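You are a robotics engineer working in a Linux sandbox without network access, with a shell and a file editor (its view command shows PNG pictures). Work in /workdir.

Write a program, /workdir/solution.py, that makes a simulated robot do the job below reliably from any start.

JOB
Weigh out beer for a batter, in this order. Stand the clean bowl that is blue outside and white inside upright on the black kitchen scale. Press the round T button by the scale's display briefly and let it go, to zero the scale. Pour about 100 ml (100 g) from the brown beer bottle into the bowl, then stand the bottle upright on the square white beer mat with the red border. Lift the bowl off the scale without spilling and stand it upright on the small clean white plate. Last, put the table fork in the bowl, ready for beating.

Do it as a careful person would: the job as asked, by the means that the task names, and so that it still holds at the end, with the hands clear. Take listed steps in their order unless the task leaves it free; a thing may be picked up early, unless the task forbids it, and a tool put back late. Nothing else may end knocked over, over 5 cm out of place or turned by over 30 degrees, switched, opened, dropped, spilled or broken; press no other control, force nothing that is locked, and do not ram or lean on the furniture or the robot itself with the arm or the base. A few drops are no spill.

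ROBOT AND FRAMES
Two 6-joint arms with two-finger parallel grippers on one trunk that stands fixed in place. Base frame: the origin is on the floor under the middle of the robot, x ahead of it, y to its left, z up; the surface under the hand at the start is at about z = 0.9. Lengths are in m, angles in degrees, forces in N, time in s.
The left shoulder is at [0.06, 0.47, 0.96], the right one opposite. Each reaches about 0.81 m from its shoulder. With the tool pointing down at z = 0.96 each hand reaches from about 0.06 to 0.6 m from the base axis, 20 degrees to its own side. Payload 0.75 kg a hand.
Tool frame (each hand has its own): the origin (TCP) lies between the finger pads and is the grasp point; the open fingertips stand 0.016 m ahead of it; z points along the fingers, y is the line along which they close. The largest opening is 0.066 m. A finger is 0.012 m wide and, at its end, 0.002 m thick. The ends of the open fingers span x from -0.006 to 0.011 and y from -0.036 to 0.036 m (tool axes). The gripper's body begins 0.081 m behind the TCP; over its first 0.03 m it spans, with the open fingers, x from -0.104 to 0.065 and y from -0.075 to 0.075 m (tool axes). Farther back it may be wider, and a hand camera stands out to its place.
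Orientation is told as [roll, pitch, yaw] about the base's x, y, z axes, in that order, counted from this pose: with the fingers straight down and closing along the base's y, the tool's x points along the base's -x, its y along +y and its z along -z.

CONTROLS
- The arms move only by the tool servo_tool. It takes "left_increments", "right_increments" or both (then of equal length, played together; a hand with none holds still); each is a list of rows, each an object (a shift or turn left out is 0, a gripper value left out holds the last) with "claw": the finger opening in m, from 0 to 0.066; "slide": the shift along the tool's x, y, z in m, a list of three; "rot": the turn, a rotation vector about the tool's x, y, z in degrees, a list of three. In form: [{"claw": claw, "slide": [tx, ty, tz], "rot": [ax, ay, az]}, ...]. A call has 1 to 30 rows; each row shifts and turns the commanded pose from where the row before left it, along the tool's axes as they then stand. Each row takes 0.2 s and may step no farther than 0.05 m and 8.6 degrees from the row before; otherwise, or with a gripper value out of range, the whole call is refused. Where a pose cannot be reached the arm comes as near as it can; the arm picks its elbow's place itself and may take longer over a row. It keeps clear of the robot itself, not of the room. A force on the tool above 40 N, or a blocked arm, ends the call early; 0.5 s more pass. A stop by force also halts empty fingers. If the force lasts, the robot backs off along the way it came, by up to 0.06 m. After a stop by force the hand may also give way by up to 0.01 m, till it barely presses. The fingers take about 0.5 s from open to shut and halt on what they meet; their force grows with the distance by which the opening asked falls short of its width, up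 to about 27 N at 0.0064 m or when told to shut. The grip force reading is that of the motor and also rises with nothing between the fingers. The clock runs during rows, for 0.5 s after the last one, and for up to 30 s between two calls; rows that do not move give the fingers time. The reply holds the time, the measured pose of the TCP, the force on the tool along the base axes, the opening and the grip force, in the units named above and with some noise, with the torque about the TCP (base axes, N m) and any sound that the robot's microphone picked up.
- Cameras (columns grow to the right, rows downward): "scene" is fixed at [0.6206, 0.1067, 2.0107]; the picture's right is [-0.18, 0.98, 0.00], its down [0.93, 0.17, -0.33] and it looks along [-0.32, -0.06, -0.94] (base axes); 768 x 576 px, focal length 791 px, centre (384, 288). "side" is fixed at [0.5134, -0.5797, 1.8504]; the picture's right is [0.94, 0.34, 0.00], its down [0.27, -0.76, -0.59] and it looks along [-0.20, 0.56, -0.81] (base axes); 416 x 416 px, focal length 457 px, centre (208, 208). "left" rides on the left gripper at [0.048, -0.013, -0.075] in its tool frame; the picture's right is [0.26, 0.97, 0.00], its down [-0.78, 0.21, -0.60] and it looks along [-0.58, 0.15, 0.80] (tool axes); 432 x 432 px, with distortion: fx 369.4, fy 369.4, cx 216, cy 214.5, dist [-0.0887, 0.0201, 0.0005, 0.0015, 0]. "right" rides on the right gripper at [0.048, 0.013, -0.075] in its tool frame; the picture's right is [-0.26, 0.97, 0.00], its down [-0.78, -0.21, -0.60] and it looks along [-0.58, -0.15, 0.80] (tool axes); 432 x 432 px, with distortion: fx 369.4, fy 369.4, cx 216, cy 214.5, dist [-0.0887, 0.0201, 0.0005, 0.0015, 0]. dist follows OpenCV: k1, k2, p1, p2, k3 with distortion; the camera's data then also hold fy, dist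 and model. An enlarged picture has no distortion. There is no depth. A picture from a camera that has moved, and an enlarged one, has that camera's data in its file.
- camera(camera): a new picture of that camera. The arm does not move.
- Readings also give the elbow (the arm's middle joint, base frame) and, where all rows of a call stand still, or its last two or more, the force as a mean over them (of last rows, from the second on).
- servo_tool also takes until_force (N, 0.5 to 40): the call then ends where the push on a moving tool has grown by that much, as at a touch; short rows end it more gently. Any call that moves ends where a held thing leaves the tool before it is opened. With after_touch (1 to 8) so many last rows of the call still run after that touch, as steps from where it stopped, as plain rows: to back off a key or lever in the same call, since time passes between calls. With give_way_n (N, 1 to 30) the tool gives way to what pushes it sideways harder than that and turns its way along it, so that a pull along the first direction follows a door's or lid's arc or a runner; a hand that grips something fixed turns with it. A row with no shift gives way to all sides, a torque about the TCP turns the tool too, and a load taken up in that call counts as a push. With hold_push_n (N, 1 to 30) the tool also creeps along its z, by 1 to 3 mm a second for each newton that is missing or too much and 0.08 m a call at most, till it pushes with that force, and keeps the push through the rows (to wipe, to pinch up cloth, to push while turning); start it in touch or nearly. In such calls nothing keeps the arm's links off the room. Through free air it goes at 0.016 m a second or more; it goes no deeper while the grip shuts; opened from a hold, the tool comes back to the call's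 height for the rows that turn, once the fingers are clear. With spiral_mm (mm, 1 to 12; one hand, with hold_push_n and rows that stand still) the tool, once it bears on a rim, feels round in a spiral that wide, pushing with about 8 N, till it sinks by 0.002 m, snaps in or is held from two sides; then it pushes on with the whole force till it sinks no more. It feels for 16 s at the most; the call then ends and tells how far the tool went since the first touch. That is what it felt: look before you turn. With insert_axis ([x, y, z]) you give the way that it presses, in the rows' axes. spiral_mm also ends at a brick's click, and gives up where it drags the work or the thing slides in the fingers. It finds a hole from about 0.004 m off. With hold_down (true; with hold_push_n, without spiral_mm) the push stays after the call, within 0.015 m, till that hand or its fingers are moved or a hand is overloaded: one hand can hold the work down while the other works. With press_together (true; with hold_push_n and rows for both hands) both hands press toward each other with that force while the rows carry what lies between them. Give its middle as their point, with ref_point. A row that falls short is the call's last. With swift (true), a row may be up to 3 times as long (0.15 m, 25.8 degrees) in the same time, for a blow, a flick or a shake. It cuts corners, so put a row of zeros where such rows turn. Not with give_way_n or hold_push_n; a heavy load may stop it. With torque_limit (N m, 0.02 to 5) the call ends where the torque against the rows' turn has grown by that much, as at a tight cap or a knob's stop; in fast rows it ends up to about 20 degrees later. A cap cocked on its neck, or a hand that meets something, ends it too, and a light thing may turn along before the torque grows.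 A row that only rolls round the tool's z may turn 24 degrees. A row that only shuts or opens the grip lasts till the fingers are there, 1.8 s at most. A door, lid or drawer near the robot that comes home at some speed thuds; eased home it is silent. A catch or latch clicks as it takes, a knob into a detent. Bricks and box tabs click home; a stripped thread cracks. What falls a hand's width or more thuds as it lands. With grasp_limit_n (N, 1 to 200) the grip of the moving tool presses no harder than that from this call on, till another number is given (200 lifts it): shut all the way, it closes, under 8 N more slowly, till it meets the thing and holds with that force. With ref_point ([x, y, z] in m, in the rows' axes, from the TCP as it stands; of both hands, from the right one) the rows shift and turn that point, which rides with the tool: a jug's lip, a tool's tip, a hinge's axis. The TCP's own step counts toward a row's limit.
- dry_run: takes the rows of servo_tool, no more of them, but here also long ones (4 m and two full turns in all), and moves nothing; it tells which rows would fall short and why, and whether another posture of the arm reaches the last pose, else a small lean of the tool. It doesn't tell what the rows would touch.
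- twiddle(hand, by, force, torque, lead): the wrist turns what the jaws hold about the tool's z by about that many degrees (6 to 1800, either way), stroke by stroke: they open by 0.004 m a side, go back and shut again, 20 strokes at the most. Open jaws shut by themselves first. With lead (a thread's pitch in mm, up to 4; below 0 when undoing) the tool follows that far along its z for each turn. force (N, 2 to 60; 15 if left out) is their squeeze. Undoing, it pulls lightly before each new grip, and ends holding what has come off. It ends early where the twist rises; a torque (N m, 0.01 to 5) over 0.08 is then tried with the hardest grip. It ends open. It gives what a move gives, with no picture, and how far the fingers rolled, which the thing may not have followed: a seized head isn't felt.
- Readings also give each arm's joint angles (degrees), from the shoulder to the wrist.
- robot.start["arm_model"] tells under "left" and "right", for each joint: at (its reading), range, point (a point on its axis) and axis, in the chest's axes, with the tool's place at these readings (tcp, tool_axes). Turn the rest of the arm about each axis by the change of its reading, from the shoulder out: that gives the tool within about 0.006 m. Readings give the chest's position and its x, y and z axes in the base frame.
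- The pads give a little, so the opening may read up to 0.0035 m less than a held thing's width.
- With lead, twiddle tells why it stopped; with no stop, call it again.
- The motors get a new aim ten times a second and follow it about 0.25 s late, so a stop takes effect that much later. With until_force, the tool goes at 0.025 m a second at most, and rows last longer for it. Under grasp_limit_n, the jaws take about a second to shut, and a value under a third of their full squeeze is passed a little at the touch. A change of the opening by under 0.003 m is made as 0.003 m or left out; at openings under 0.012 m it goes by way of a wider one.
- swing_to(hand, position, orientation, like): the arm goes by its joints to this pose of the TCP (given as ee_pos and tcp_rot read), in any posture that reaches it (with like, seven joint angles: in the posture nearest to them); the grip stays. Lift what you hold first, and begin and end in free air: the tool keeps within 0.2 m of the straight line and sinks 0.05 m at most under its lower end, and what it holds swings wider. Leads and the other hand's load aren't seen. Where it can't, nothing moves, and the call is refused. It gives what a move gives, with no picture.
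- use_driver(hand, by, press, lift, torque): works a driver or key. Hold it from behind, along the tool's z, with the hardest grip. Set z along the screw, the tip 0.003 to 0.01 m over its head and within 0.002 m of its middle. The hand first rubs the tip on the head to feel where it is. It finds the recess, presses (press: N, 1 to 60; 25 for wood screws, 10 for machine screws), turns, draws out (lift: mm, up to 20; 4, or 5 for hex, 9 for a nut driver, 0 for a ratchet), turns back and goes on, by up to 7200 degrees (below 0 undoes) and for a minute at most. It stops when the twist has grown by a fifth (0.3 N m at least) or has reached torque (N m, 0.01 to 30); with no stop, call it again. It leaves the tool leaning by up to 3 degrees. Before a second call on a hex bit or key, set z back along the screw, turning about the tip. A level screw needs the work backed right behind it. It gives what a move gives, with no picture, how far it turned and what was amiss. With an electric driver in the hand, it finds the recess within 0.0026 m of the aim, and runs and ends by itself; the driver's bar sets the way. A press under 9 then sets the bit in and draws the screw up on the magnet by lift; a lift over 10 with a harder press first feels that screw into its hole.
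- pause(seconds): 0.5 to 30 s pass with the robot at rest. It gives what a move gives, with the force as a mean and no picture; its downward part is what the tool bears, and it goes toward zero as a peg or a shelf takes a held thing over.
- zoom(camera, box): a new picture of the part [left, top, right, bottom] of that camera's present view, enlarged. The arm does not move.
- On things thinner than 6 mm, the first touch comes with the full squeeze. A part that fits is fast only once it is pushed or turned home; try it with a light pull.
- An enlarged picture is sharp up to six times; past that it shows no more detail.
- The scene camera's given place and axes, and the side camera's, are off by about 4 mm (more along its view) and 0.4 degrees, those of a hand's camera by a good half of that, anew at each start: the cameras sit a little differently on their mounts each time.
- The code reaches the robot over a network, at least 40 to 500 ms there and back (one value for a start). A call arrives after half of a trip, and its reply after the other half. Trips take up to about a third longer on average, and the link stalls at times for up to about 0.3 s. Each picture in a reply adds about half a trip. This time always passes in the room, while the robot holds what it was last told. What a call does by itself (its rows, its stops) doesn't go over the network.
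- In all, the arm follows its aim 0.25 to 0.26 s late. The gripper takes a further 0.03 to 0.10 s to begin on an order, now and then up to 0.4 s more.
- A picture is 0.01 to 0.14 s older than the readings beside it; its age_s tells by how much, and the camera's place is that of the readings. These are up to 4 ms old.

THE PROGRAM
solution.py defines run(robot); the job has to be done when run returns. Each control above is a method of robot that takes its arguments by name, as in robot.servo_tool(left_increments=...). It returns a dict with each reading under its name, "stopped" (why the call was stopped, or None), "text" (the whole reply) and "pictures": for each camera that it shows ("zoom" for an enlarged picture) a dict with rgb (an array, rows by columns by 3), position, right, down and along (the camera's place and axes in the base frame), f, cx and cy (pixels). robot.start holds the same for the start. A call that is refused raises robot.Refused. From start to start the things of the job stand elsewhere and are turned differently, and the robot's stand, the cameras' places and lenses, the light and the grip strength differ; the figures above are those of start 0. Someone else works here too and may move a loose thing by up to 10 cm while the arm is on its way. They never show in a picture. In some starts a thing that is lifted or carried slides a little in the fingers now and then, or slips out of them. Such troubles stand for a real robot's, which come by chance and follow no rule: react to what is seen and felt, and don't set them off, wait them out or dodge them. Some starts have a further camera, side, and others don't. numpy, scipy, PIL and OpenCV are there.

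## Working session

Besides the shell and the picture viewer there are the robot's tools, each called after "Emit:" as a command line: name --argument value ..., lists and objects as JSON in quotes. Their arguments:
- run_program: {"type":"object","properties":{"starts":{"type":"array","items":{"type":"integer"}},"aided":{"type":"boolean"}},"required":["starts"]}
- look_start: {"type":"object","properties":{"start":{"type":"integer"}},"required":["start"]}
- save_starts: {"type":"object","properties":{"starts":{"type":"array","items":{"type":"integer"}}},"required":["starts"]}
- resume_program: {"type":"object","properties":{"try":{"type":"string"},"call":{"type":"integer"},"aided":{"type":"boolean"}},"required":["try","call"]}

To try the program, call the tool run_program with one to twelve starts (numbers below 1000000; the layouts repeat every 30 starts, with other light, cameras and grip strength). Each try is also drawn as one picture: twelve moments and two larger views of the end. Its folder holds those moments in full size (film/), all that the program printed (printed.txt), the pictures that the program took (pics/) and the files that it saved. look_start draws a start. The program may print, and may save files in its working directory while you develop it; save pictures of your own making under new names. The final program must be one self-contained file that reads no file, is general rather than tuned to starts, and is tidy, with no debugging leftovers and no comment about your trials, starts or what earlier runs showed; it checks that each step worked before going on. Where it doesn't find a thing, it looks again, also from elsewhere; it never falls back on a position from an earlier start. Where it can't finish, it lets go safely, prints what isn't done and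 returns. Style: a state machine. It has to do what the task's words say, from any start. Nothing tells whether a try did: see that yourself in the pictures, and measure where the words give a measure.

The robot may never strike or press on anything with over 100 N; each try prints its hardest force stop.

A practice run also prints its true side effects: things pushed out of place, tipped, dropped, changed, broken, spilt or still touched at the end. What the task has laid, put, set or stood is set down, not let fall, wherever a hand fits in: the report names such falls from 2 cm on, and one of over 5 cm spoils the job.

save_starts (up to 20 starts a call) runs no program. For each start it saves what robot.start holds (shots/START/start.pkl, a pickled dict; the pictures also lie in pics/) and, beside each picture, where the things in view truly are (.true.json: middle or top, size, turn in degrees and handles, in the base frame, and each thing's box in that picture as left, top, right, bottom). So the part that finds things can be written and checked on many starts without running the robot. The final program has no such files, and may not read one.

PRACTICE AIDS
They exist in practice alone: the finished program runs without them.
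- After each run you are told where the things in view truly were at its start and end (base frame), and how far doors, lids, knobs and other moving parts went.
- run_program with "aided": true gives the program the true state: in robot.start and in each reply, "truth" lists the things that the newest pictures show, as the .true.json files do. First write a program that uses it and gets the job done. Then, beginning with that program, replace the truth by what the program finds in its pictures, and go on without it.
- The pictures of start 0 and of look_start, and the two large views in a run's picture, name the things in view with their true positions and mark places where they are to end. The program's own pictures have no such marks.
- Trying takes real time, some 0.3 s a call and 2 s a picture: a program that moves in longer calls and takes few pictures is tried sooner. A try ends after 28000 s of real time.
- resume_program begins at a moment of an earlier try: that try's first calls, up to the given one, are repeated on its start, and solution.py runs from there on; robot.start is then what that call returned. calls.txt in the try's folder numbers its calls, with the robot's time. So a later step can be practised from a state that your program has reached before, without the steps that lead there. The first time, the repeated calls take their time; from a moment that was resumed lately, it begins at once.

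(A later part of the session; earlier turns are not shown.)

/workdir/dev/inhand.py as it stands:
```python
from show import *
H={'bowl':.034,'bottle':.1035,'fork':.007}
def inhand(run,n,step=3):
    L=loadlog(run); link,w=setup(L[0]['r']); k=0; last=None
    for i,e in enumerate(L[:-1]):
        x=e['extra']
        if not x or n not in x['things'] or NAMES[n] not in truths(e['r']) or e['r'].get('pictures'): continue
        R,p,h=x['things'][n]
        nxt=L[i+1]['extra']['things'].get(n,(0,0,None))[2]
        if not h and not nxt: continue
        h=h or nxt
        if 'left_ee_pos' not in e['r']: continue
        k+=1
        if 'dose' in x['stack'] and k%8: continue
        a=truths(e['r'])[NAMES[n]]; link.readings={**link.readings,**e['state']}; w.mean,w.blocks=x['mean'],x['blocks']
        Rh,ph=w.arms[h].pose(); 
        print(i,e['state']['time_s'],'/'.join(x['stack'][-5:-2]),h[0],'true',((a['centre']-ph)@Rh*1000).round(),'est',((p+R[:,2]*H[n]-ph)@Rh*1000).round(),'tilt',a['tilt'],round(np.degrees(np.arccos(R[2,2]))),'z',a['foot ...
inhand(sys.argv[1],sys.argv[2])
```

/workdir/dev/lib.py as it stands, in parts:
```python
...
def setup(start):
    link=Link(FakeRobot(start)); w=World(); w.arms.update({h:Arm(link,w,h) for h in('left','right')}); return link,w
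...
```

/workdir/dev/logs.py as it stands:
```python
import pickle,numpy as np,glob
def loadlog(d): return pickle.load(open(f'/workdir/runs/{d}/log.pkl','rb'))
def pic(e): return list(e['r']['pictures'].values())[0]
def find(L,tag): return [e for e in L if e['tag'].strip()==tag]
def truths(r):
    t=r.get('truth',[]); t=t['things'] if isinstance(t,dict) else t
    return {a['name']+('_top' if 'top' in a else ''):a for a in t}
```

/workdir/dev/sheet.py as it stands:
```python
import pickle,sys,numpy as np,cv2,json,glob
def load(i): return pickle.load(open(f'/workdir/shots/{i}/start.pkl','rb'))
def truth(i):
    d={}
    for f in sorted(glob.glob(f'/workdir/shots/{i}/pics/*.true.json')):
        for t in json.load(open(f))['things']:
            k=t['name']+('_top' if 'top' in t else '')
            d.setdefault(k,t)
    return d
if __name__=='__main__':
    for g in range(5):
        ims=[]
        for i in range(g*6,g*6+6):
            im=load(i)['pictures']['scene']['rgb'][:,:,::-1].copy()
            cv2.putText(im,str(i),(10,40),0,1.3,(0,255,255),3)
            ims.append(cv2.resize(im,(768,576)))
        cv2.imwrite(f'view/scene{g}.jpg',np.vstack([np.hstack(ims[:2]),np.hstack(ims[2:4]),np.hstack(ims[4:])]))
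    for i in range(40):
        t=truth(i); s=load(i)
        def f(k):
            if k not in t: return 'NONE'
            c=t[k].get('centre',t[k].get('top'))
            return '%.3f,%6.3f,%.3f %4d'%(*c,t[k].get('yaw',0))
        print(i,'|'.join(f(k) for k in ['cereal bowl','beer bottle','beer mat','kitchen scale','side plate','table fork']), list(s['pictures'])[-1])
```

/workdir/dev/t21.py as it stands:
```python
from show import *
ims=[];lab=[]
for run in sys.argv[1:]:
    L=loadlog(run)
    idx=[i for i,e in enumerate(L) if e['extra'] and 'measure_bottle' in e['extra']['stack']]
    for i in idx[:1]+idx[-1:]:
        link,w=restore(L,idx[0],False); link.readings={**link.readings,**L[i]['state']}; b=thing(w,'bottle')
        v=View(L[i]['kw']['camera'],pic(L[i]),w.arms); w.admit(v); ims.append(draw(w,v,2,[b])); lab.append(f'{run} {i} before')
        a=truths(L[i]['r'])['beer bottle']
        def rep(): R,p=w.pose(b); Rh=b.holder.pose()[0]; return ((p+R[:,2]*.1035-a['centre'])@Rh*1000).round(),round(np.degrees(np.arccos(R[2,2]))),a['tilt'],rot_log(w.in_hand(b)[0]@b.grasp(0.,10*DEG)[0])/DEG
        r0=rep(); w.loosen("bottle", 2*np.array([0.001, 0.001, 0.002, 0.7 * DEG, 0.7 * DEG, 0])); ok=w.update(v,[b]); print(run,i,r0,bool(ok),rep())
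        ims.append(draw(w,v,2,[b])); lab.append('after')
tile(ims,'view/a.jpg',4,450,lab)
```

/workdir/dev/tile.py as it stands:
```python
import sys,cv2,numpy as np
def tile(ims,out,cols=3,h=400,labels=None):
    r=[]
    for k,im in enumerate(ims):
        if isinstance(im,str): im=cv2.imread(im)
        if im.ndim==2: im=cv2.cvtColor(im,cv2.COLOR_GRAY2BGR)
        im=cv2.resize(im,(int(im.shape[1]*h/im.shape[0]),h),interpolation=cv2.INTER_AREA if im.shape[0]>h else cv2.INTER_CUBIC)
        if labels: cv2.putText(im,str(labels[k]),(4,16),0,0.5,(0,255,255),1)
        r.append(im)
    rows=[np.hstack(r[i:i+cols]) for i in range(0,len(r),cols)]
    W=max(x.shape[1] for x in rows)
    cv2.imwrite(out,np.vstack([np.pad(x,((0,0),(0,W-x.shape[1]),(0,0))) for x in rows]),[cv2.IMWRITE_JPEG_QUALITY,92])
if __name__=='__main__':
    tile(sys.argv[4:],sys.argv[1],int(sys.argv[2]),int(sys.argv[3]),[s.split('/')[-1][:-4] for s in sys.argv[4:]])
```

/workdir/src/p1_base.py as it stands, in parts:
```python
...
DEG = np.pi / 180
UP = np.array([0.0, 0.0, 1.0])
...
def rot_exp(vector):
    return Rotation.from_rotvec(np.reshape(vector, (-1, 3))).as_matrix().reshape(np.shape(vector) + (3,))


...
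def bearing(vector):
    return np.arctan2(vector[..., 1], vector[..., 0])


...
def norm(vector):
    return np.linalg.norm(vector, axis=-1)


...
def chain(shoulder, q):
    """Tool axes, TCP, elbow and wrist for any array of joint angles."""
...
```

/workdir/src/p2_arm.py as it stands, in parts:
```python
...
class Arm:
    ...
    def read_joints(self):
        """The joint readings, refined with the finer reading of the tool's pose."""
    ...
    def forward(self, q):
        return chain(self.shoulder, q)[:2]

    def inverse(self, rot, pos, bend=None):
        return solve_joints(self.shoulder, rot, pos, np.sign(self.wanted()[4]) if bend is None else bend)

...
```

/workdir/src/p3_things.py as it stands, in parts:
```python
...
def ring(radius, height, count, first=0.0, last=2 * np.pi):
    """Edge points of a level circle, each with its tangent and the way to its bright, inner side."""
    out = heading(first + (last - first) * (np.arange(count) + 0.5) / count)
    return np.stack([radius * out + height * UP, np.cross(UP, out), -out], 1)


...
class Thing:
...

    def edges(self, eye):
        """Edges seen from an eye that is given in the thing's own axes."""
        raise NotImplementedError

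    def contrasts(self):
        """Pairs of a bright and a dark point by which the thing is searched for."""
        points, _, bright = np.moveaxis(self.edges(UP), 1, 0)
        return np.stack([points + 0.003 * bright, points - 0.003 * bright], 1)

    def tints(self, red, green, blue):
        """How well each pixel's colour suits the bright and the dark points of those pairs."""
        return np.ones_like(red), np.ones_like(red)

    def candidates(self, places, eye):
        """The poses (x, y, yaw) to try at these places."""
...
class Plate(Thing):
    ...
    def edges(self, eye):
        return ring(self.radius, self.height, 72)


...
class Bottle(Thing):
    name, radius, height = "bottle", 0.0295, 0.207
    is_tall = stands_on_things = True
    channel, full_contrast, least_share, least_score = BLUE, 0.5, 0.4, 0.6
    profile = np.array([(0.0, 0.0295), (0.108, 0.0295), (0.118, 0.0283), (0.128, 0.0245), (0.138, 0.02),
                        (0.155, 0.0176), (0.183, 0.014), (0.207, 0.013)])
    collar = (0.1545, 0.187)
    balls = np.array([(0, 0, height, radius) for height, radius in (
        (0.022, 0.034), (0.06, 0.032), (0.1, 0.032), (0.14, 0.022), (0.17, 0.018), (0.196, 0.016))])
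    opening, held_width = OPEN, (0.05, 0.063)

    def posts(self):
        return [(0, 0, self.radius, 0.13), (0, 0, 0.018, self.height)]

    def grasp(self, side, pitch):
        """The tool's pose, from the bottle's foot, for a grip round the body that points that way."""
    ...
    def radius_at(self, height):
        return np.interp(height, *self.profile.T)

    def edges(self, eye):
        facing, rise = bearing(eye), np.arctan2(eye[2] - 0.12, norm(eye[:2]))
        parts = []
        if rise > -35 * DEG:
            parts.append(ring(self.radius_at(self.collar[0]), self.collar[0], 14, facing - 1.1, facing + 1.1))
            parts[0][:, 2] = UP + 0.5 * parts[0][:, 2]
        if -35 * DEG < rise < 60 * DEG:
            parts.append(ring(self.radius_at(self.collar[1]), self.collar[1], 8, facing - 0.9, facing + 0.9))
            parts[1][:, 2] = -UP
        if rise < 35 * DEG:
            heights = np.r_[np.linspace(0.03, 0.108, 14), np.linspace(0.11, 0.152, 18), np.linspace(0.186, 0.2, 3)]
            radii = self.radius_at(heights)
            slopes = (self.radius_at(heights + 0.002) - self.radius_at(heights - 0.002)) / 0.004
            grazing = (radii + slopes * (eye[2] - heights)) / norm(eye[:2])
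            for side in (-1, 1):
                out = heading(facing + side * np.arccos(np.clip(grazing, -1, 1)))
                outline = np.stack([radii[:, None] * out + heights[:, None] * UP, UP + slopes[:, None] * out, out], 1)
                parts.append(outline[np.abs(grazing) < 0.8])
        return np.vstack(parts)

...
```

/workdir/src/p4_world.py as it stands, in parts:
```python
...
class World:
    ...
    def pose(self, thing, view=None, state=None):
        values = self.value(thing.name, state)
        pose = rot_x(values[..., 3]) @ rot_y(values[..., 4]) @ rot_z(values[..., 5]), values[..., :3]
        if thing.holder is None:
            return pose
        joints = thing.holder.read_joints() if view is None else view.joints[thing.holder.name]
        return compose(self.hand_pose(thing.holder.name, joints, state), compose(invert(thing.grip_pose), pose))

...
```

View /workdir/view/a.jpg

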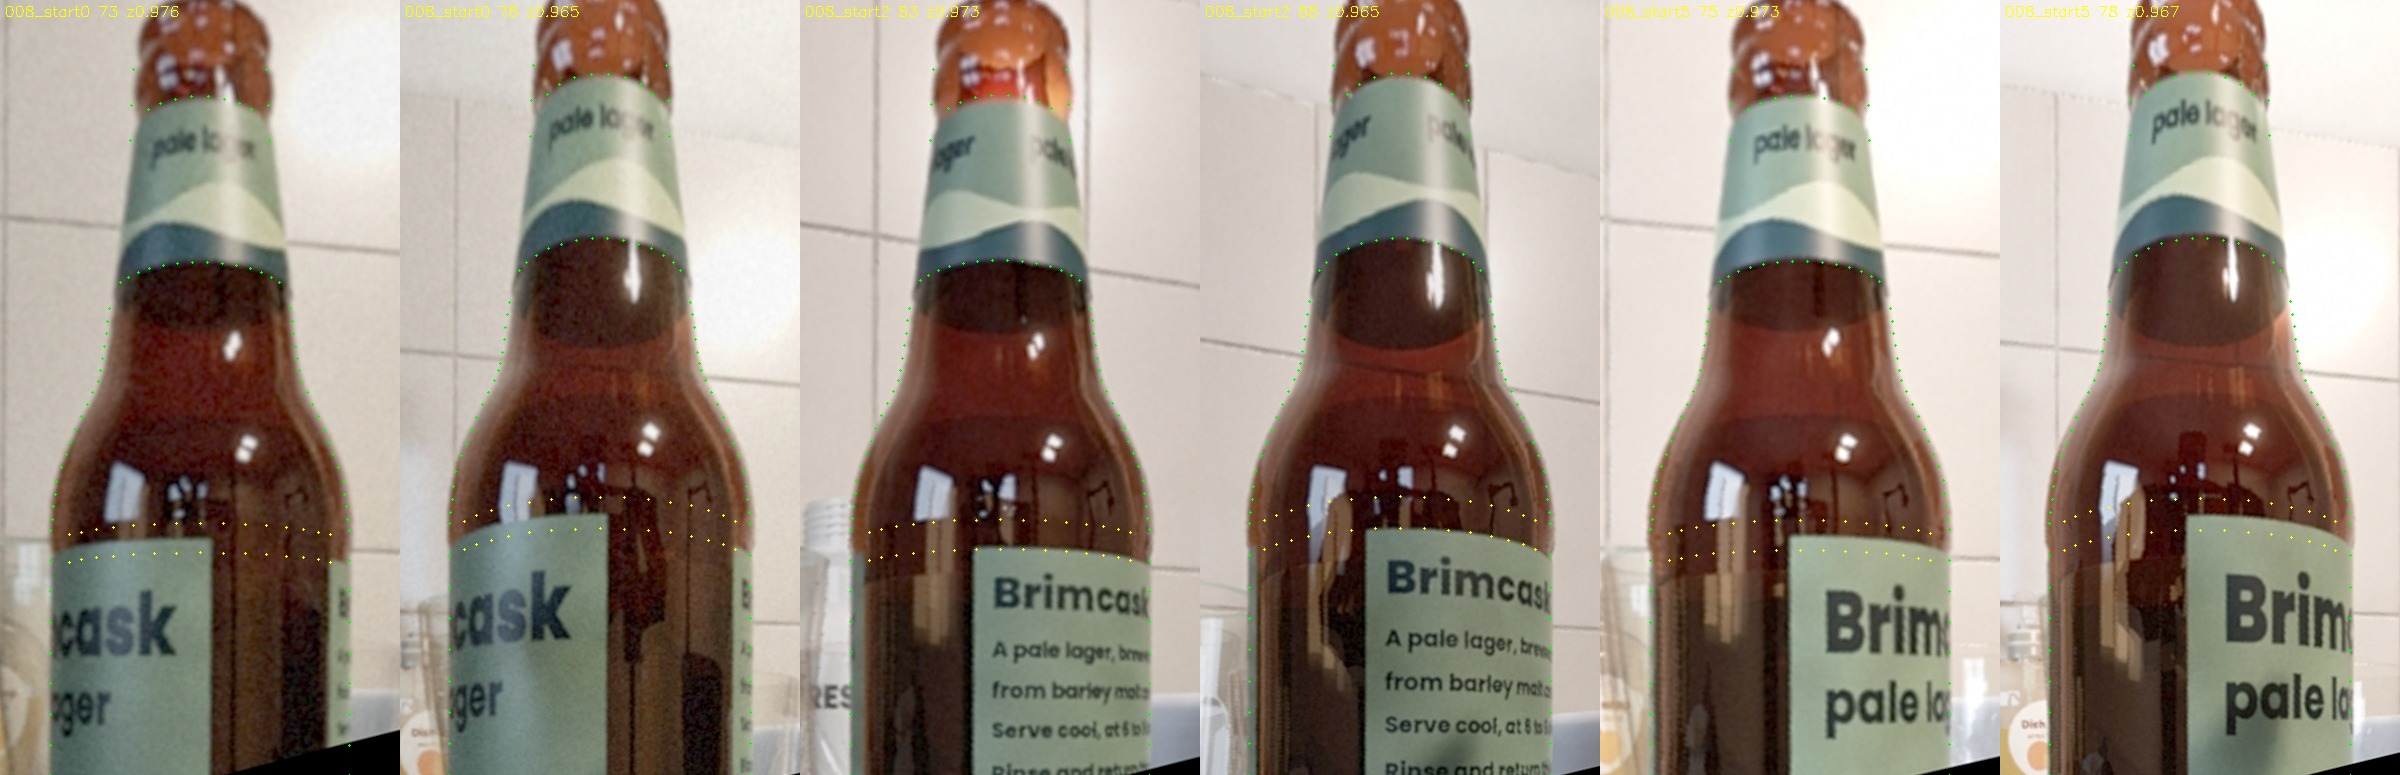

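```bash
cd /workdir; export OMP_NUM_THREADS=1; python3 - <<'E'
s=open('src/p3_things.py').read()
a=s.index("    profile = np.array([(0.0, 0.0295)"); b=s.index("    balls = np.array([(0, 0, height, radius)")
s=s[:a]+'''    profile = np.array([(0.0, 0.0295), (0.109, 0.0295), (0.118, 0.0285), (0.124, 0.0266), (0.13, 0.0234),
                        (0.136, 0.02), (0.143, 0.0182), (0.155, 0.0171), (0.183, 0.0134), (0.207, 0.0128)])
    label_top, collar = 0.1013, (0.1545, 0.187)
'''+s[b:]
a=s.index("    def edges(self, eye):\n        facing, rise"); b=s.index("        if rise < 35 * DEG:")
s=s[:a]+'''    def edges(self, eye):
        facing, rise = bearing(eye), np.arctan2(eye[2] - 0.12, norm(eye[:2]))

        def band(height, count, spread, bright):
            points = ring(self.radius_at(height), height, count, facing - spread, facing + spread)
            points[:, 2] = bright * UP + 0.5 * points[:, 2] * (bright > 0)
            return points

        parts = [band(self.collar[0], 14, 1.1, 1)]
        if rise < 60 * DEG:
            parts.append(band(self.collar[1], 8, 0.9, -1))
        if rise < -30 * DEG:
            parts.append(band(self.label_top, 14, 0.9, -1))
'''+s[b:]
open('src/p3_things.py','w').write(s)
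E
sed -i 's/,rot_log(w.in_hand(b).*$//' dev/t21.py; python3 dev/t21.py 008_start0 008_start2 008_start5
```

```text
008_start0 86 (array([-0., -2.,  2.]), 0, 1) True (array([-4.,  1.,  4.]), 2, 1)
008_start0 159 (array([ 1., -0.,  2.]), 1, 1) True (array([-4.,  3.,  5.]), 2, 1)
008_start2 139 (array([-4., -2.,  4.]), 0, 3) False (array([-4., -2.,  4.]), 0, 3)
008_start2 297 (array([-7., -2.,  8.]), 2, 6) True (array([ 0., -4.,  2.]), 5, 6)
008_start5 85 (array([-1., -1.,  2.]), 0, 2) True (array([-4., -3.,  6.]), 2, 2)
008_start5 155 (array([-0., -2.,  2.]), 2, 4) True (array([-1., -2.,  3.]), 1, 4)
```

View /workdir/view/a.jpg

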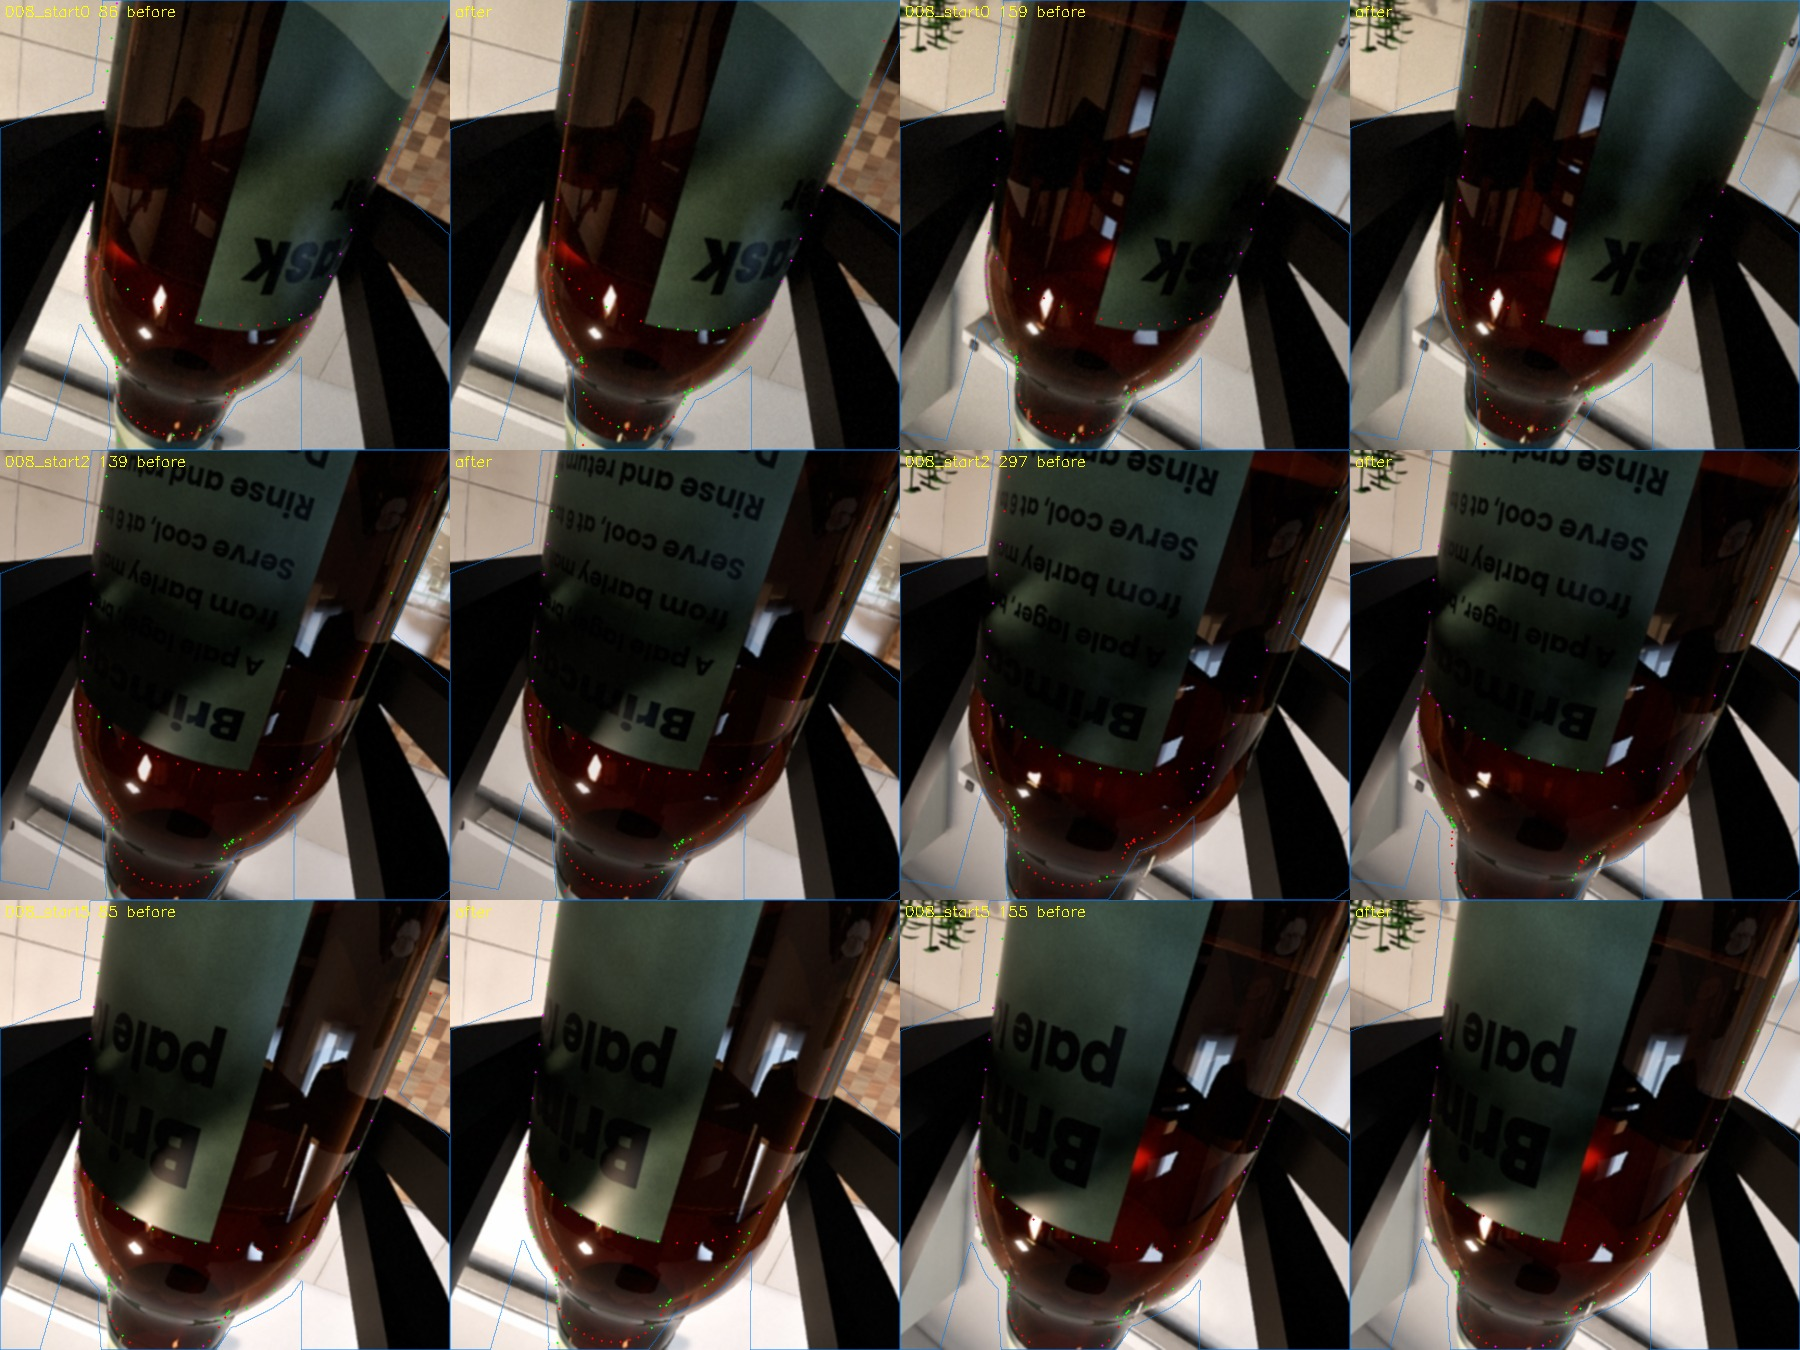

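```bash
cd /workdir; export OMP_NUM_THREADS=1; cat > dev/t23.py <<'E'
from show import *
L8=loadlog('008_start0'); x=L8[83]['extra']
for run in('005_start0','007_start0'):
    L=loadlog(run); link,w=setup(load(0)); w.mean,w.blocks=x['mean'],x['blocks']; k=0
    for i,e in enumerate(L):
        a=truths(e['r']).get('beer bottle')
        if a and 'left_width' in e['r'] and .04<e['r']['left_width']<.062:
            link.readings={**link.readings,**e['r']}; Rh,ph=w.arms['left'].pose(); k+=1
            if k%8==1: print(run,i,((a['centre']-ph)@Rh*1000).round(),e['r']['left_width'],e['r']['left_gripper_force'],a['tilt'])
E
python3 dev/t23.py; python3 dev/inhand.py 008_start0 bowl | cut -c1-150; python3 dev/inhand.py 008_start2 bowl| cut -c1-150;  python3 dev/inhand.py 008_start2 fork| cut -c1-150; python3 dev/inhand.py 008_start5 fork| cut -c1-150
```

```text
005_start0 3 [102. 238. 122.] 0.0401 0.1 0
007_start0 12 [-14.   3.  -0.] 0.0585 26.7 0
007_start0 22 [-13.  -0.   0.] 0.0585 26.9 54
007_start0 38 [-13.  -1.  -0.] 0.0585 27.4 75
007_start0 54 [-14.  -1.  -0.] 0.0585 26.8 91
007_start0 70 [-14.   3.  -1.] 0.0581 26.6 1
35 78.2 carry_bowl/take/grip l true [ -5. -61.  39.] est [-10. -61.  38.] tilt 1 0 z 0.898 w 0.0109 sag 1 
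36 79.7 shift/move/follow l true [ -6. -59.  42.] est [-16. -60.  68.] tilt 5 0 z 0.918 w 0.0112 sag 17 
37 81.1 take/settle/follow l true [ -6. -59.  42.] est [-16. -50.  55.] tilt 3 3 z 0.942 w 0.0112 sag 19 
38 86.0 stand/travel/follow l true [ -8. -59.  43.] est [-166.  142.  -29.] tilt 2 1 z 0.975 w 0.0112 sag 11 
39 87.2 stand/settle/follow l true [ -8. -59.  44.] est [ -9. -64.  28.] tilt 3 1 z 0.962 w 0.0112 sag 8 
40 88.2 stand/settle/follow l true [ -8. -59.  43.] est [ -8. -64.  33.] tilt 3 0 z 0.955 w 0.0112 sag 11 
42 90.0 stand/move/follow l true [ -3. -59.  42.] est [  2. -77.  -2.] tilt 2 0 z 0.916 w 0.0109 sag 24 
43 91.2 stand/settle/follow l true [ -4. -59.  43.] est [-12. -63.  41.] tilt 3 1 z 0.914 w 0.0109 sag 37 
44 92.3 stand/settle/follow l true [ -3. -58.  44.] est [-12. -60.  48.] tilt 3 1 z 0.924 w 0.0109 sag 38 
45 94.7 stand/move/follow l true [ -2. -60.  41.] est [ -7. -63.  25.] tilt 1 1 z 0.917 w 0.0109 sag -4 
46 95.8 carry_bowl/stand/relax l true [ -2. -60.  41.] est [-11. -61.  38.] tilt 1 0 z 0.917 w 0.0109 sag 0 
47 97.6 stand/let_go/grip l true [ -3. -61.  41.] est [-11. -61.  38.] tilt 0 0 z 0.918 w 0.066 sag 0 
189 279.3 carry_bowl/take/grip r true [  3. -65.  39.] est [ -0. -63.  38.] tilt 0 0 z 0.918 w 0.0099 sag 5 
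190 280.9 shift/move/follow r true [  4. -62.  42.] est [ -1. -54.  73.] tilt 5 0 z 0.943 w 0.0099 sag 17 
191 282.1 take/settle/follow r true [  4. -61.  43.] est [ -0. -59.  45.] tilt 5 1 z 0.951 w 0.0099 sag 25 
192 283.0 take/settle/follow r true [  4. -61.  43.] est [  2. -60.  38.] tilt 4 1 z 0.952 w 0.0099 sag 31 
193 286.0 stand/travel/follow r true [  4. -63.  42.] est [-192.  -20.   20.] tilt 4 1 z 0.946 w 0.0099 sag 18 
195 287.4 stand/move/follow r true [  3. -63.  42.] est [ -2. -69.  16.] tilt 4 0 z 0.923 w 0.0099 sag 11 
196 288.4 stand/settle/follow r true [  4. -64.  42.] est [ -1. -61.  36.] tilt 4 1 z 0.921 w 0.0099 sag 5 
197 289.4 stand/settle/follow r true [  3. -63.  42.] est [ -1. -62.  34.] tilt 4 1 z 0.918 w 0.0099 sag 4 
198 291.7 stand/move/follow r true [  3. -66.  38.] est [ -1. -69.  17.] tilt 0 0 z 0.906 w 0.0099 sag -3 
199 292.9 carry_bowl/stand/relax r true [  3. -66.  38.] est [  0. -62.  38.] tilt 0 0 z 0.906 w 0.0099 sag 0 
200 294.3 stand/let_go/grip r true [  3. -67.  37.] est [ -1. -63.  36.] tilt 0 0 z 0.906 w 0.066 sag 1 
40 89.8 carry_bowl/take/grip r true [-12.  61.  32.] est [-18.  63.  31.] tilt 3 0 z 0.897 w 0.0103 sag 11 
41 91.4 shift/move/follow r true [-12.  62.  33.] est [-31.  58.  58.] tilt 2 0 z 0.927 w 0.0103 sag 29 
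42 92.8 take/settle/follow r true [-12.  62.  33.] est [-27.  56.  42.] tilt 3 2 z 0.942 w 0.0103 sag 37 
43 93.8 take/settle/follow r true [-12.  63.  33.] est [-19.  61.  32.] tilt 3 1 z 0.944 w 0.0103 sag 42 
44 98.2 stand/travel/follow r true [-13.  62.  32.] est [195. -14. 159.] tilt 3 0 z 0.969 w 0.0103 sag 25 
45 99.2 stand/settle/follow r true [-13.  62.  33.] est [-16.  62.  32.] tilt 3 0 z 0.969 w 0.0103 sag 21 
46 100.1 stand/settle/follow r true [-14.  63.  33.] est [-14.  64.  29.] tilt 3 0 z 0.965 w 0.0103 sag 22 
48 101.6 stand/move/follow r true [-13.  63.  33.] est [-8. 66. 19.] tilt 4 0 z 0.947 w 0.0103 sag 10 
49 102.8 stand/settle/follow r true [-13.  63.  33.] est [-12.  68.  19.] tilt 3 2 z 0.934 w 0.0103 sag 11 
50 105.2 stand/move/follow r true [-14.  62.  33.] est [-11.  66.  14.] tilt 3 0 z 0.916 w 0.0103 sag -4 
51 106.3 carry_bowl/stand/relax r true [-13.  62.  32.] est [-18.  62.  31.] tilt 3 0 z 0.916 w 0.0103 sag 0 
52 107.5 stand/let_go/grip r true [-13.  65.  31.] est [-16.  63.  28.] tilt 0 0 z 0.918 w 0.0659 sag 3 
326 407.8 carry_bowl/take/grip r true [  8. -61.  41.] est [ -0. -60.  40.] tilt 0 0 z 0.918 w 0.0105 sag 4 
327 409.3 shift/move/follow r true [  7. -61.  43.] est [ -3. -56.  70.] tilt 5 0 z 0.938 w 0.0103 sag 21 
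328 410.7 take/settle/follow r true [  8. -60.  43.] est [  2. -56.  50.] tilt 4 2 z 0.95 w 0.0103 sag 28 
329 411.7 take/settle/follow r true [  8. -60.  44.] est [  1. -60.  42.] tilt 4 2 z 0.954 w 0.0103 sag 32 
330 414.7 stand/travel/follow r true [  8. -62.  43.] est [-203.  -24.   30.] tilt 4 1 z 0.952 w 0.0103 sag 16 
331 415.7 stand/settle/follow r true [  8. -61.  44.] est [ -2. -59.  38.] tilt 4 0 z 0.95 w 0.0103 sag 12 
333 417.1 stand/move/follow r true [  8. -62.  44.] est [ -2. -66.  19.] tilt 4 1 z 0.927 w 0.0103 sag 5 
334 418.3 stand/settle/follow r true [  8. -61.  44.] est [ -0. -65.  28.] tilt 4 2 z 0.916 w 0.0103 sag 5 
335 420.7 stand/move/follow r true [  9. -62.  41.] est [  2. -66.  22.] tilt 0 0 z 0.906 w 0.0103 sag -4 
336 421.9 carry_bowl/stand/relax r true [ 10. -62.  41.] est [ -0. -61.  40.] tilt 0 0 z 0.906 w 0.0103 sag 0 
337 423.1 stand/let_go/grip r true [  9. -64.  38.] est [ -1. -62.  37.] tilt 0 1 z 0.906 w 0.0659 sag 3 
362 460.1 fork_to_bowl/take/grip r true [-1.  1. 10.] est [-1. -1. 10.] tilt 0 0 z 0.9 w 0.0069 sag 3 
363 461.7 shift/move/follow r true [-1.  1. 10.] est [-11.  -2.  49.] tilt 2 0 z 0.938 w 0.0069 sag 14 
364 462.9 take/settle/follow r true [-0.  1. 10.] est [-2.  2. 23.] tilt 0 2 z 0.952 w 0.0069 sag 13 
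366 467.1 fork_to_bowl/travel/follow r true [ 0. -1.  9.] est [115. 138.  87.] tilt 27 0 z 1.013 w 0.0069 sag 4 
367 468.3 fork_to_bowl/settle/follow r true [ 1. -1. 10.] est [-4.  2. -4.] tilt 26 27 z 0.999 w 0.0069 sag 3 
369 470.7 fork_to_bowl/move/follow r true [0. 0. 9.] est [-18.   1. -59.] tilt 26 26 z 0.928 w 0.0069 sag 2 
370 471.6 fork_to_bowl/settle/follow r true [ 1. -0. 10.] est [-1. -1.  8.] tilt 26 26 z 0.926 w 0.0069 sag 2 
371 472.7 fork_to_bowl/settle/follow r true [ 1. -0. 10.] est [-2. -2.  7.] tilt 26 26 z 0.923 w 0.0069 sag 5 
372 473.7 fork_to_bowl/settle/follow r true [ 1.  0. 10.] est [ 1.  1. 11.] tilt 26 25 z 0.924 w 0.0069 sag 7 
373 475.0 fork_to_bowl/move/follow r true [ 0. -0. 10.] est [-1.  1.  3.] tilt 26 26 z 0.916 w 0.0069 sag 3 
374 476.2 fork_to_bowl/let_go/grip r true [ 1. -0. 13.] est [-1. -0. 10.] tilt 26 26 z 0.912 w 0.0319 sag 3 
213 334.2 fork_to_bowl/take/grip r true [-0. -0. 10.] est [-0. -0. 10.] tilt 0 0 z 0.9 w 0.0066 sag -1 
214 335.9 shift/move/follow r true [-0. -0. 10.] est [-5. -3. 46.] tilt 2 0 z 0.934 w 0.0066 sag 12 
215 337.2 take/settle/follow r true [-1. -1. 10.] est [ 3.  2. 25.] tilt 1 2 z 0.951 w 0.0066 sag 12 
217 342.0 fork_to_bowl/travel/follow r true [-1.  2. 10.] est [158. 159.  45.] tilt 28 0 z 1.013 w 0.0066 sag 1 
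218 343.5 fork_to_bowl/settle/follow r true [-1.  2. 10.] est [-7.  1. -7.] tilt 27 28 z 0.997 w 0.0066 sag 1 
220 346.3 fork_to_bowl/move/follow r true [-1.  2. 11.] est [-34.   1. -55.] tilt 27 26 z 0.924 w 0.0066 sag 1 
221 347.8 fork_to_bowl/move/follow r true [-1.  2. 10.] est [-3. -0.  0.] tilt 26 26 z 0.916 w 0.0066 sag -2 
222 349.1 fork_to_bowl/let_go/grip r true [-3.  1. 12.] est [-2.  0.  8.] tilt 24 27 z 0.916 w 0.0316 sag 0 
```

```bash
cd /workdir; export OMP_NUM_THREADS=1; cat > dev/fric.py <<'E'
from lib import *
def rows_of(run):
    L=loadlog(run); link,w=setup(L[0]['r']); out=[]; prev={h:a.read_joints() for h,a in w.arms.items()}
    for i,e in enumerate(L[1:-1],1):
        if 'left_ee_pos' not in e['r']: continue
        link.readings={**link.readings,**e['r']}; x=e['extra']
        for h,a in w.arms.items():
            q=a.read_joints(); rows=e['kw'].get(h+'_increments')
            if rows:
                R,p=a.forward(x['aim'][h]); A=[x['aim'][h]]
                for r in rows:
                    p=p+R@r['slide']; R=R@rot_exp(np.array(r['rot'])*DEG); A.append(a.inverse(R,p,np.sign(A[0][4])))
                load=next((n for n,t in x['things'].items() if t[2]==h),None)
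                out.append(dict(run=run,i=i,h=h,A=np.array(A),q=q,q0=prev[h],load=load,stack=x['stack'],state=e['tag'].split()[-1],shoulder=a.shoulder,F=np.array(e['r'][h+'_contact_force']),t=e['r']['time_s']))
            prev[h]=q
    return out
if __name__=='__main__':
    D=sum((rows_of(r) for r in sys.argv[1:]),[]); pickle.dump(D,open('dev/fric.pkl','wb')); np.set_printoptions(precision=1,suppress=True,linewidth=220,formatter={'float':lambda v:f'{v:5.1f}'})
    for d in D:
        if d['run'][-1]=='0' and d['state'] in('bowl_to_scale','zero_scale'): print(d['i'],d['h'][0],(d['load'] or '-')[:4],d['stack'][-4][:6].ljust(6),'daim',(d['A'][-1]-d['A'][0])/DEG,'dq',(d['q']-d['q0'])/DEG,'e',(d['A'][-1]-d['q'])/DEG)
E
python3 dev/fric.py 008_start0 008_start2 008_start5
```

```text
26 l - travel daim [-15.2 -26.0  45.1  11.8 -35.1 -171.3] dq [-15.4 -24.6  44.4  11.8 -35.2 -171.1] e [  0.2  -1.5  -0.1  -0.1   0.2   0.2]
27 l - travel daim [ -2.5  -4.2   7.3   1.9  -5.7 -27.9] dq [ -2.3  -4.5   7.1   1.6  -5.2 -27.5] e [ -0.0  -1.3   0.2   0.1  -0.3  -0.3]
28 r - travel daim [148.1  17.4  10.4 -28.0 -27.4  48.8] dq [148.3  16.4  10.0 -27.9 -26.8  48.8] e [  0.2  -0.2   0.1  -0.3  -0.4   0.2]
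29 l - move   daim [  0.0   0.0   0.0  -0.0  -0.0   0.0] dq [  0.0  -0.0   0.0  -0.0  -0.0   0.0] e [  0.0  -1.1  -0.1   0.1  -0.2  -0.3]
30 l - settle daim [  0.0  -1.1  -0.1   0.1  -0.2  -0.3] dq [ -0.1  -0.9  -0.1   0.2  -0.0  -0.4] e [  0.1  -1.4  -0.2   0.0  -0.3  -0.1]
31 l - settle daim [  0.1  -0.2  -0.1  -0.1  -0.1   0.1] dq [  0.1  -0.4   0.0  -0.0  -0.3   0.1] e [  0.1  -1.2  -0.3   0.0  -0.2  -0.0]
33 l - move   daim [ -1.4   8.7   5.6  -0.7 -14.4   0.5] dq [ -1.4   7.6   5.2  -0.3 -14.4  -0.1] e [ -0.0  -0.1   0.1  -0.4  -0.2   0.5]
34 l - settle daim [ -0.1   1.2   0.3  -0.5   0.1   0.6] dq [ -0.0   1.1   0.3  -0.8  -0.1   1.2] e [ -0.1  -0.0   0.1  -0.1   0.1   0.0]
35 l - take   daim [  0.0  -0.0   0.0  -0.0  -0.0   0.0] dq [  0.1   0.0   0.2  -0.1  -0.0  -0.1] e [ -0.1  -0.0  -0.1  -0.0   0.1   0.1]
36 l bowl move   daim [ -0.0  -3.3  -7.1   1.0  10.3  -1.6] dq [ -0.1  -1.7  -5.8   0.7  10.3  -1.5] e [ -0.1  -1.6  -1.4   0.2   0.1  -0.0]
37 l bowl settle daim [ -0.1  -1.5  -1.5   0.6   0.3  -0.6] dq [ -0.1  -1.2  -1.8   0.8   0.5  -0.9] e [ -0.0  -2.0  -1.1   0.1  -0.1   0.3]
38 l bowl travel daim [ -8.0  48.0 -65.7  -1.9  18.3   5.3] dq [ -7.9  47.1 -66.9  -1.6  18.9   5.4] e [ -0.1  -1.1   0.0  -0.2  -0.7   0.2]
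39 l bowl settle daim [ -0.0   0.6   1.4  -0.4  -0.8   0.3] dq [ -0.1   0.7   0.6  -0.2  -0.7   0.1] e [ -0.1  -1.2   0.8  -0.3  -0.9   0.5]
40 l bowl settle daim [  0.0  -0.1   0.6  -0.1  -0.1   0.2] dq [  0.0  -0.0   1.0  -0.0  -0.5   0.2] e [ -0.0  -1.3   0.4  -0.4  -0.5   0.4]
42 l bowl move   daim [ -0.0  -1.6   8.5  -0.5  -6.8   1.0] dq [  0.0  -0.3   8.6  -0.5  -7.0   1.3] e [ -0.1  -2.6   0.3  -0.3  -0.3   0.2]
43 l bowl settle daim [ -0.0  -1.5  -0.3  -0.1   0.5  -0.2] dq [ -0.0  -0.4   0.0  -0.3   0.5  -0.3] e [ -0.1  -3.7  -0.0  -0.1  -0.3   0.2]
44 l bowl settle daim [ -0.0  -0.9  -0.3   0.2   0.0   0.0] dq [  0.0  -1.0   0.0   0.1   0.4   0.1] e [ -0.2  -3.6  -0.3  -0.0  -0.6   0.1]
45 l bowl move   daim [  0.1   3.9   3.6  -0.1  -3.8   0.5] dq [  0.0  -0.1   3.4  -0.3  -4.4   0.6] e [ -0.1   0.4  -0.1   0.1  -0.0  -0.0]
46 l bowl stand  daim [  0.1  -0.4   0.1  -0.1   0.0   0.0] dq [  0.0   0.0   0.0  -0.1  -0.0   0.0] e [ -0.0  -0.0  -0.0   0.1   0.0  -0.0]
47 l bowl let_go daim [  0.0   0.0   0.0  -0.0  -0.0   0.0] dq [ -0.0  -0.0   0.1  -0.1  -0.1  -0.1] e [ -0.0   0.0  -0.1   0.2   0.2   0.0]
48 l - move   daim [  1.2  -6.0  -2.8   0.1   8.9  -0.2] dq [  1.3  -3.3  -2.1   0.2   8.8   0.0] e [ -0.1  -2.7  -0.9   0.1   0.2  -0.2]
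49 l - travel daim [109.8 -29.3   5.6   8.6  42.8 106.6] dq [108.9 -30.2   4.8   8.7  43.0 105.8] e [  0.7  -1.7   0.0   0.0  -0.0   0.7]
50 l - travel daim [  3.7  -1.0   0.2   0.3   1.4   3.6] dq [  3.8  -1.0   0.1   0.3   1.3   3.6] e [  0.6  -1.7   0.1  -0.0   0.1   0.7]
53 r - travel daim [-27.9  12.7 -20.4  28.2   7.7 -46.9] dq [-27.5  11.8 -19.0  27.5   6.9 -46.3] e [ -0.4   0.3  -1.6   0.4   0.5  -0.4]
55 r - travel daim [ -2.9 -12.5  20.8  -4.6 -22.6  16.5] dq [ -3.2  -9.8  19.0  -4.0 -21.6  15.8] e [ -0.1  -2.4   0.2  -0.2  -0.5   0.3]
56 r - settle daim [ -0.1  -2.4   0.2  -0.2  -0.5   0.3] dq [ -0.1  -3.1   1.0  -0.3  -1.1   0.6] e [ -0.1  -1.8  -0.6  -0.1   0.1   0.0]
58 r - move   daim [ -0.3   3.8  12.6  -0.6 -16.3   1.2] dq [ -0.2   1.9  12.4  -0.6 -16.3   1.4] e [ -0.2   0.1  -0.4   0.0   0.1  -0.2]
59 r - settle daim [ -0.1   2.5  -0.6   0.2   0.7  -0.5] dq [ -0.1   2.6  -0.2   0.0   0.5  -0.1] e [ -0.3  -0.1  -0.9   0.2   0.3  -0.7]
60 r - settle daim [ -0.0  -0.1  -0.4   0.1   0.1  -0.4] dq [ -0.1   0.1  -0.5   0.2   0.4  -0.8] e [ -0.2  -0.2  -0.7   0.1   0.0  -0.2]
61 r - settle daim [  0.1  -0.1   0.1  -0.1  -0.2   0.3] dq [ -0.1   0.0  -0.1   0.0  -0.4  -0.0] e [ -0.0  -0.4  -0.5  -0.0   0.2   0.1]
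62 r - settle daim [  0.1  -0.2   0.1  -0.1   0.1   0.3] dq [ -0.0   0.0   0.0  -0.0  -0.0   0.0] e [  0.1  -0.5  -0.4  -0.1   0.3   0.3]
63 r - zero_s daim [  0.0  -3.3 -11.3   0.6  14.5  -1.4] dq [  0.0  -1.9 -10.4   0.4  14.4  -0.9] e [  0.0  -1.9  -1.3   0.1   0.4  -0.1]
64 r - travel daim [  2.9  12.5 -22.7   4.5  24.6 -16.3] dq [  2.8  10.6 -23.1   4.4  24.9 -16.2] e [  0.1  -0.1  -0.9   0.2   0.1  -0.2]
66 r - travel daim [-120.4 -30.0   8.7  -0.0  21.3  -1.9] dq [-120.3 -28.8   8.7   0.3  21.1  -2.1] e [ -0.1  -1.3  -0.9  -0.1   0.3  -0.1]
```

```bash
cd /workdir; export OMP_NUM_THREADS=1; cat > dev/fric2.py <<'E'
from lib import *
D=pickle.load(open('dev/fric.pkl','rb'))
def levers(sh,q,point):
    """d height / d joint of: elbow, wrist, tcp, and a point in tool axes"""
    Q=q+np.vstack([np.zeros(6),np.eye(6)*1e-5]); R,p,e,w=chain(sh,Q)
    Z=np.stack([e[:,2],w[:,2],(p-R[:,:,2]*.1)[:,2],(p+R@point)[:,2]],1); return (Z[1:]-Z[0])/1e-5
rows=[]
for d in D:
    if d['stack'][-3] in('relax','grip') or d['stack'][-4] in('relax','let_go'): continue
    A=d['A']; R,p=chain(d['shoulder'],d['q'])[:2]
    if d['load'] and p[2]<{'bowl':.985,'bottle':1.0,'fork':.92}[d['load']]: continue
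    if not d['load'] and (p[2]<.94 or 'zero_scale' in d['stack'][-3]): continue
    # direction of the last 1.5 deg of commanded travel
    s=np.zeros(6)
    for j in range(6):
        k=np.flatnonzero(np.abs(A[:,j]-A[-1,j])>(3.5 if j==1 else 2)*DEG)
        if len(k) and np.abs(A[k[-1]:,j]-A[-1,j]).max()==abs(A[k[-1],j]-A[-1,j]) and (np.sign(A[-1,j]-A[k[-1],j])*(A[k[-1]:,j]-A[-1,j])).max()<.1*DEG: s[j]=np.sign(A[-1,j]-A[k[-1],j])
    m={None:0,'fork':.03,'bowl':.333+.1*(d['state']=='bowl_to_plate'),'bottle':.4-.1*(d['state']=='bottle_to_mat')}[d['load']]
    lv=levers(d['shoulder'],d['q'],np.array([0,0,0.]))
    rows.append((d['run'],d['h'],s,lv,m,(A[-1]-d['q'])/DEG))
for j in range(6):
    for grp in [None]+sorted({(r[0],r[1]) for r in rows}):
        R=[r for r in rows if r[2][j] and (grp is None or r[:2]==grp)]
        if j in(1,2): X=np.array([[r[3][j,2],r[3][j,3]*r[4],r[2][j],r[2][j]*abs(r[3][j,2])] for r in R])
        else: X=np.array([[r[3][j,2],r[3][j,3]*r[4],r[2][j]] for r in R])
        y=np.array([r[5][j] for r in R]); c=np.linalg.lstsq(X,y,rcond=1e-6)[0]
        if grp is None or j in(1,2): print(j,grp,len(R),c.round(2),'rms',y.std().round(2),(y-X@c).std().round(2))
E
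python3 dev/fric2.py
```

```text
0 None 150 [0.   0.   0.16] rms 0.29 0.24
1 None 151 [2.69 3.01 0.18 1.9 ] rms 0.98 0.24
1 ('008_start0', 'left') 20 [2.78 2.82 0.25 1.72] rms 0.95 0.14
1 ('008_start0', 'right') 26 [ 2.39  4.46 -0.03  2.32] rms 0.88 0.19
1 ('008_start2', 'left') 34 [2.58 3.01 0.22 2.03] rms 1.21 0.24
1 ('008_start2', 'right') 29 [2.98 3.64 0.27 1.35] rms 0.83 0.28
1 ('008_start5', 'left') 19 [2.55 2.93 0.15 1.93] rms 0.96 0.13
1 ('008_start5', 'right') 23 [2.84 3.99 0.16 1.99] rms 0.89 0.15
2 None 169 [1.34 1.12 0.24 0.63] rms 0.53 0.31
2 ('008_start0', 'left') 24 [ 1.4   1.45  1.21 -2.46] rms 0.56 0.3
2 ('008_start0', 'right') 27 [ 2.2   0.42 -1.12  5.03] rms 0.52 0.33
2 ('008_start2', 'left') 33 [ 1.45  0.95 -0.49  2.92] rms 0.54 0.3
2 ('008_start2', 'right') 35 [ 0.7   2.4   2.09 -5.65] rms 0.47 0.29
2 ('008_start5', 'left') 24 [1.46 0.11 0.1  1.52] rms 0.58 0.16
2 ('008_start5', 'right') 26 [ 0.99  0.16 -0.13  1.75] rms 0.44 0.17
3 None 104 [ 2.52 12.16  0.19] rms 0.4 0.27
4 None 189 [2.97 5.02 0.24] rms 0.36 0.24
5 None 172 [0.   0.   0.29] rms 0.45 0.35
```

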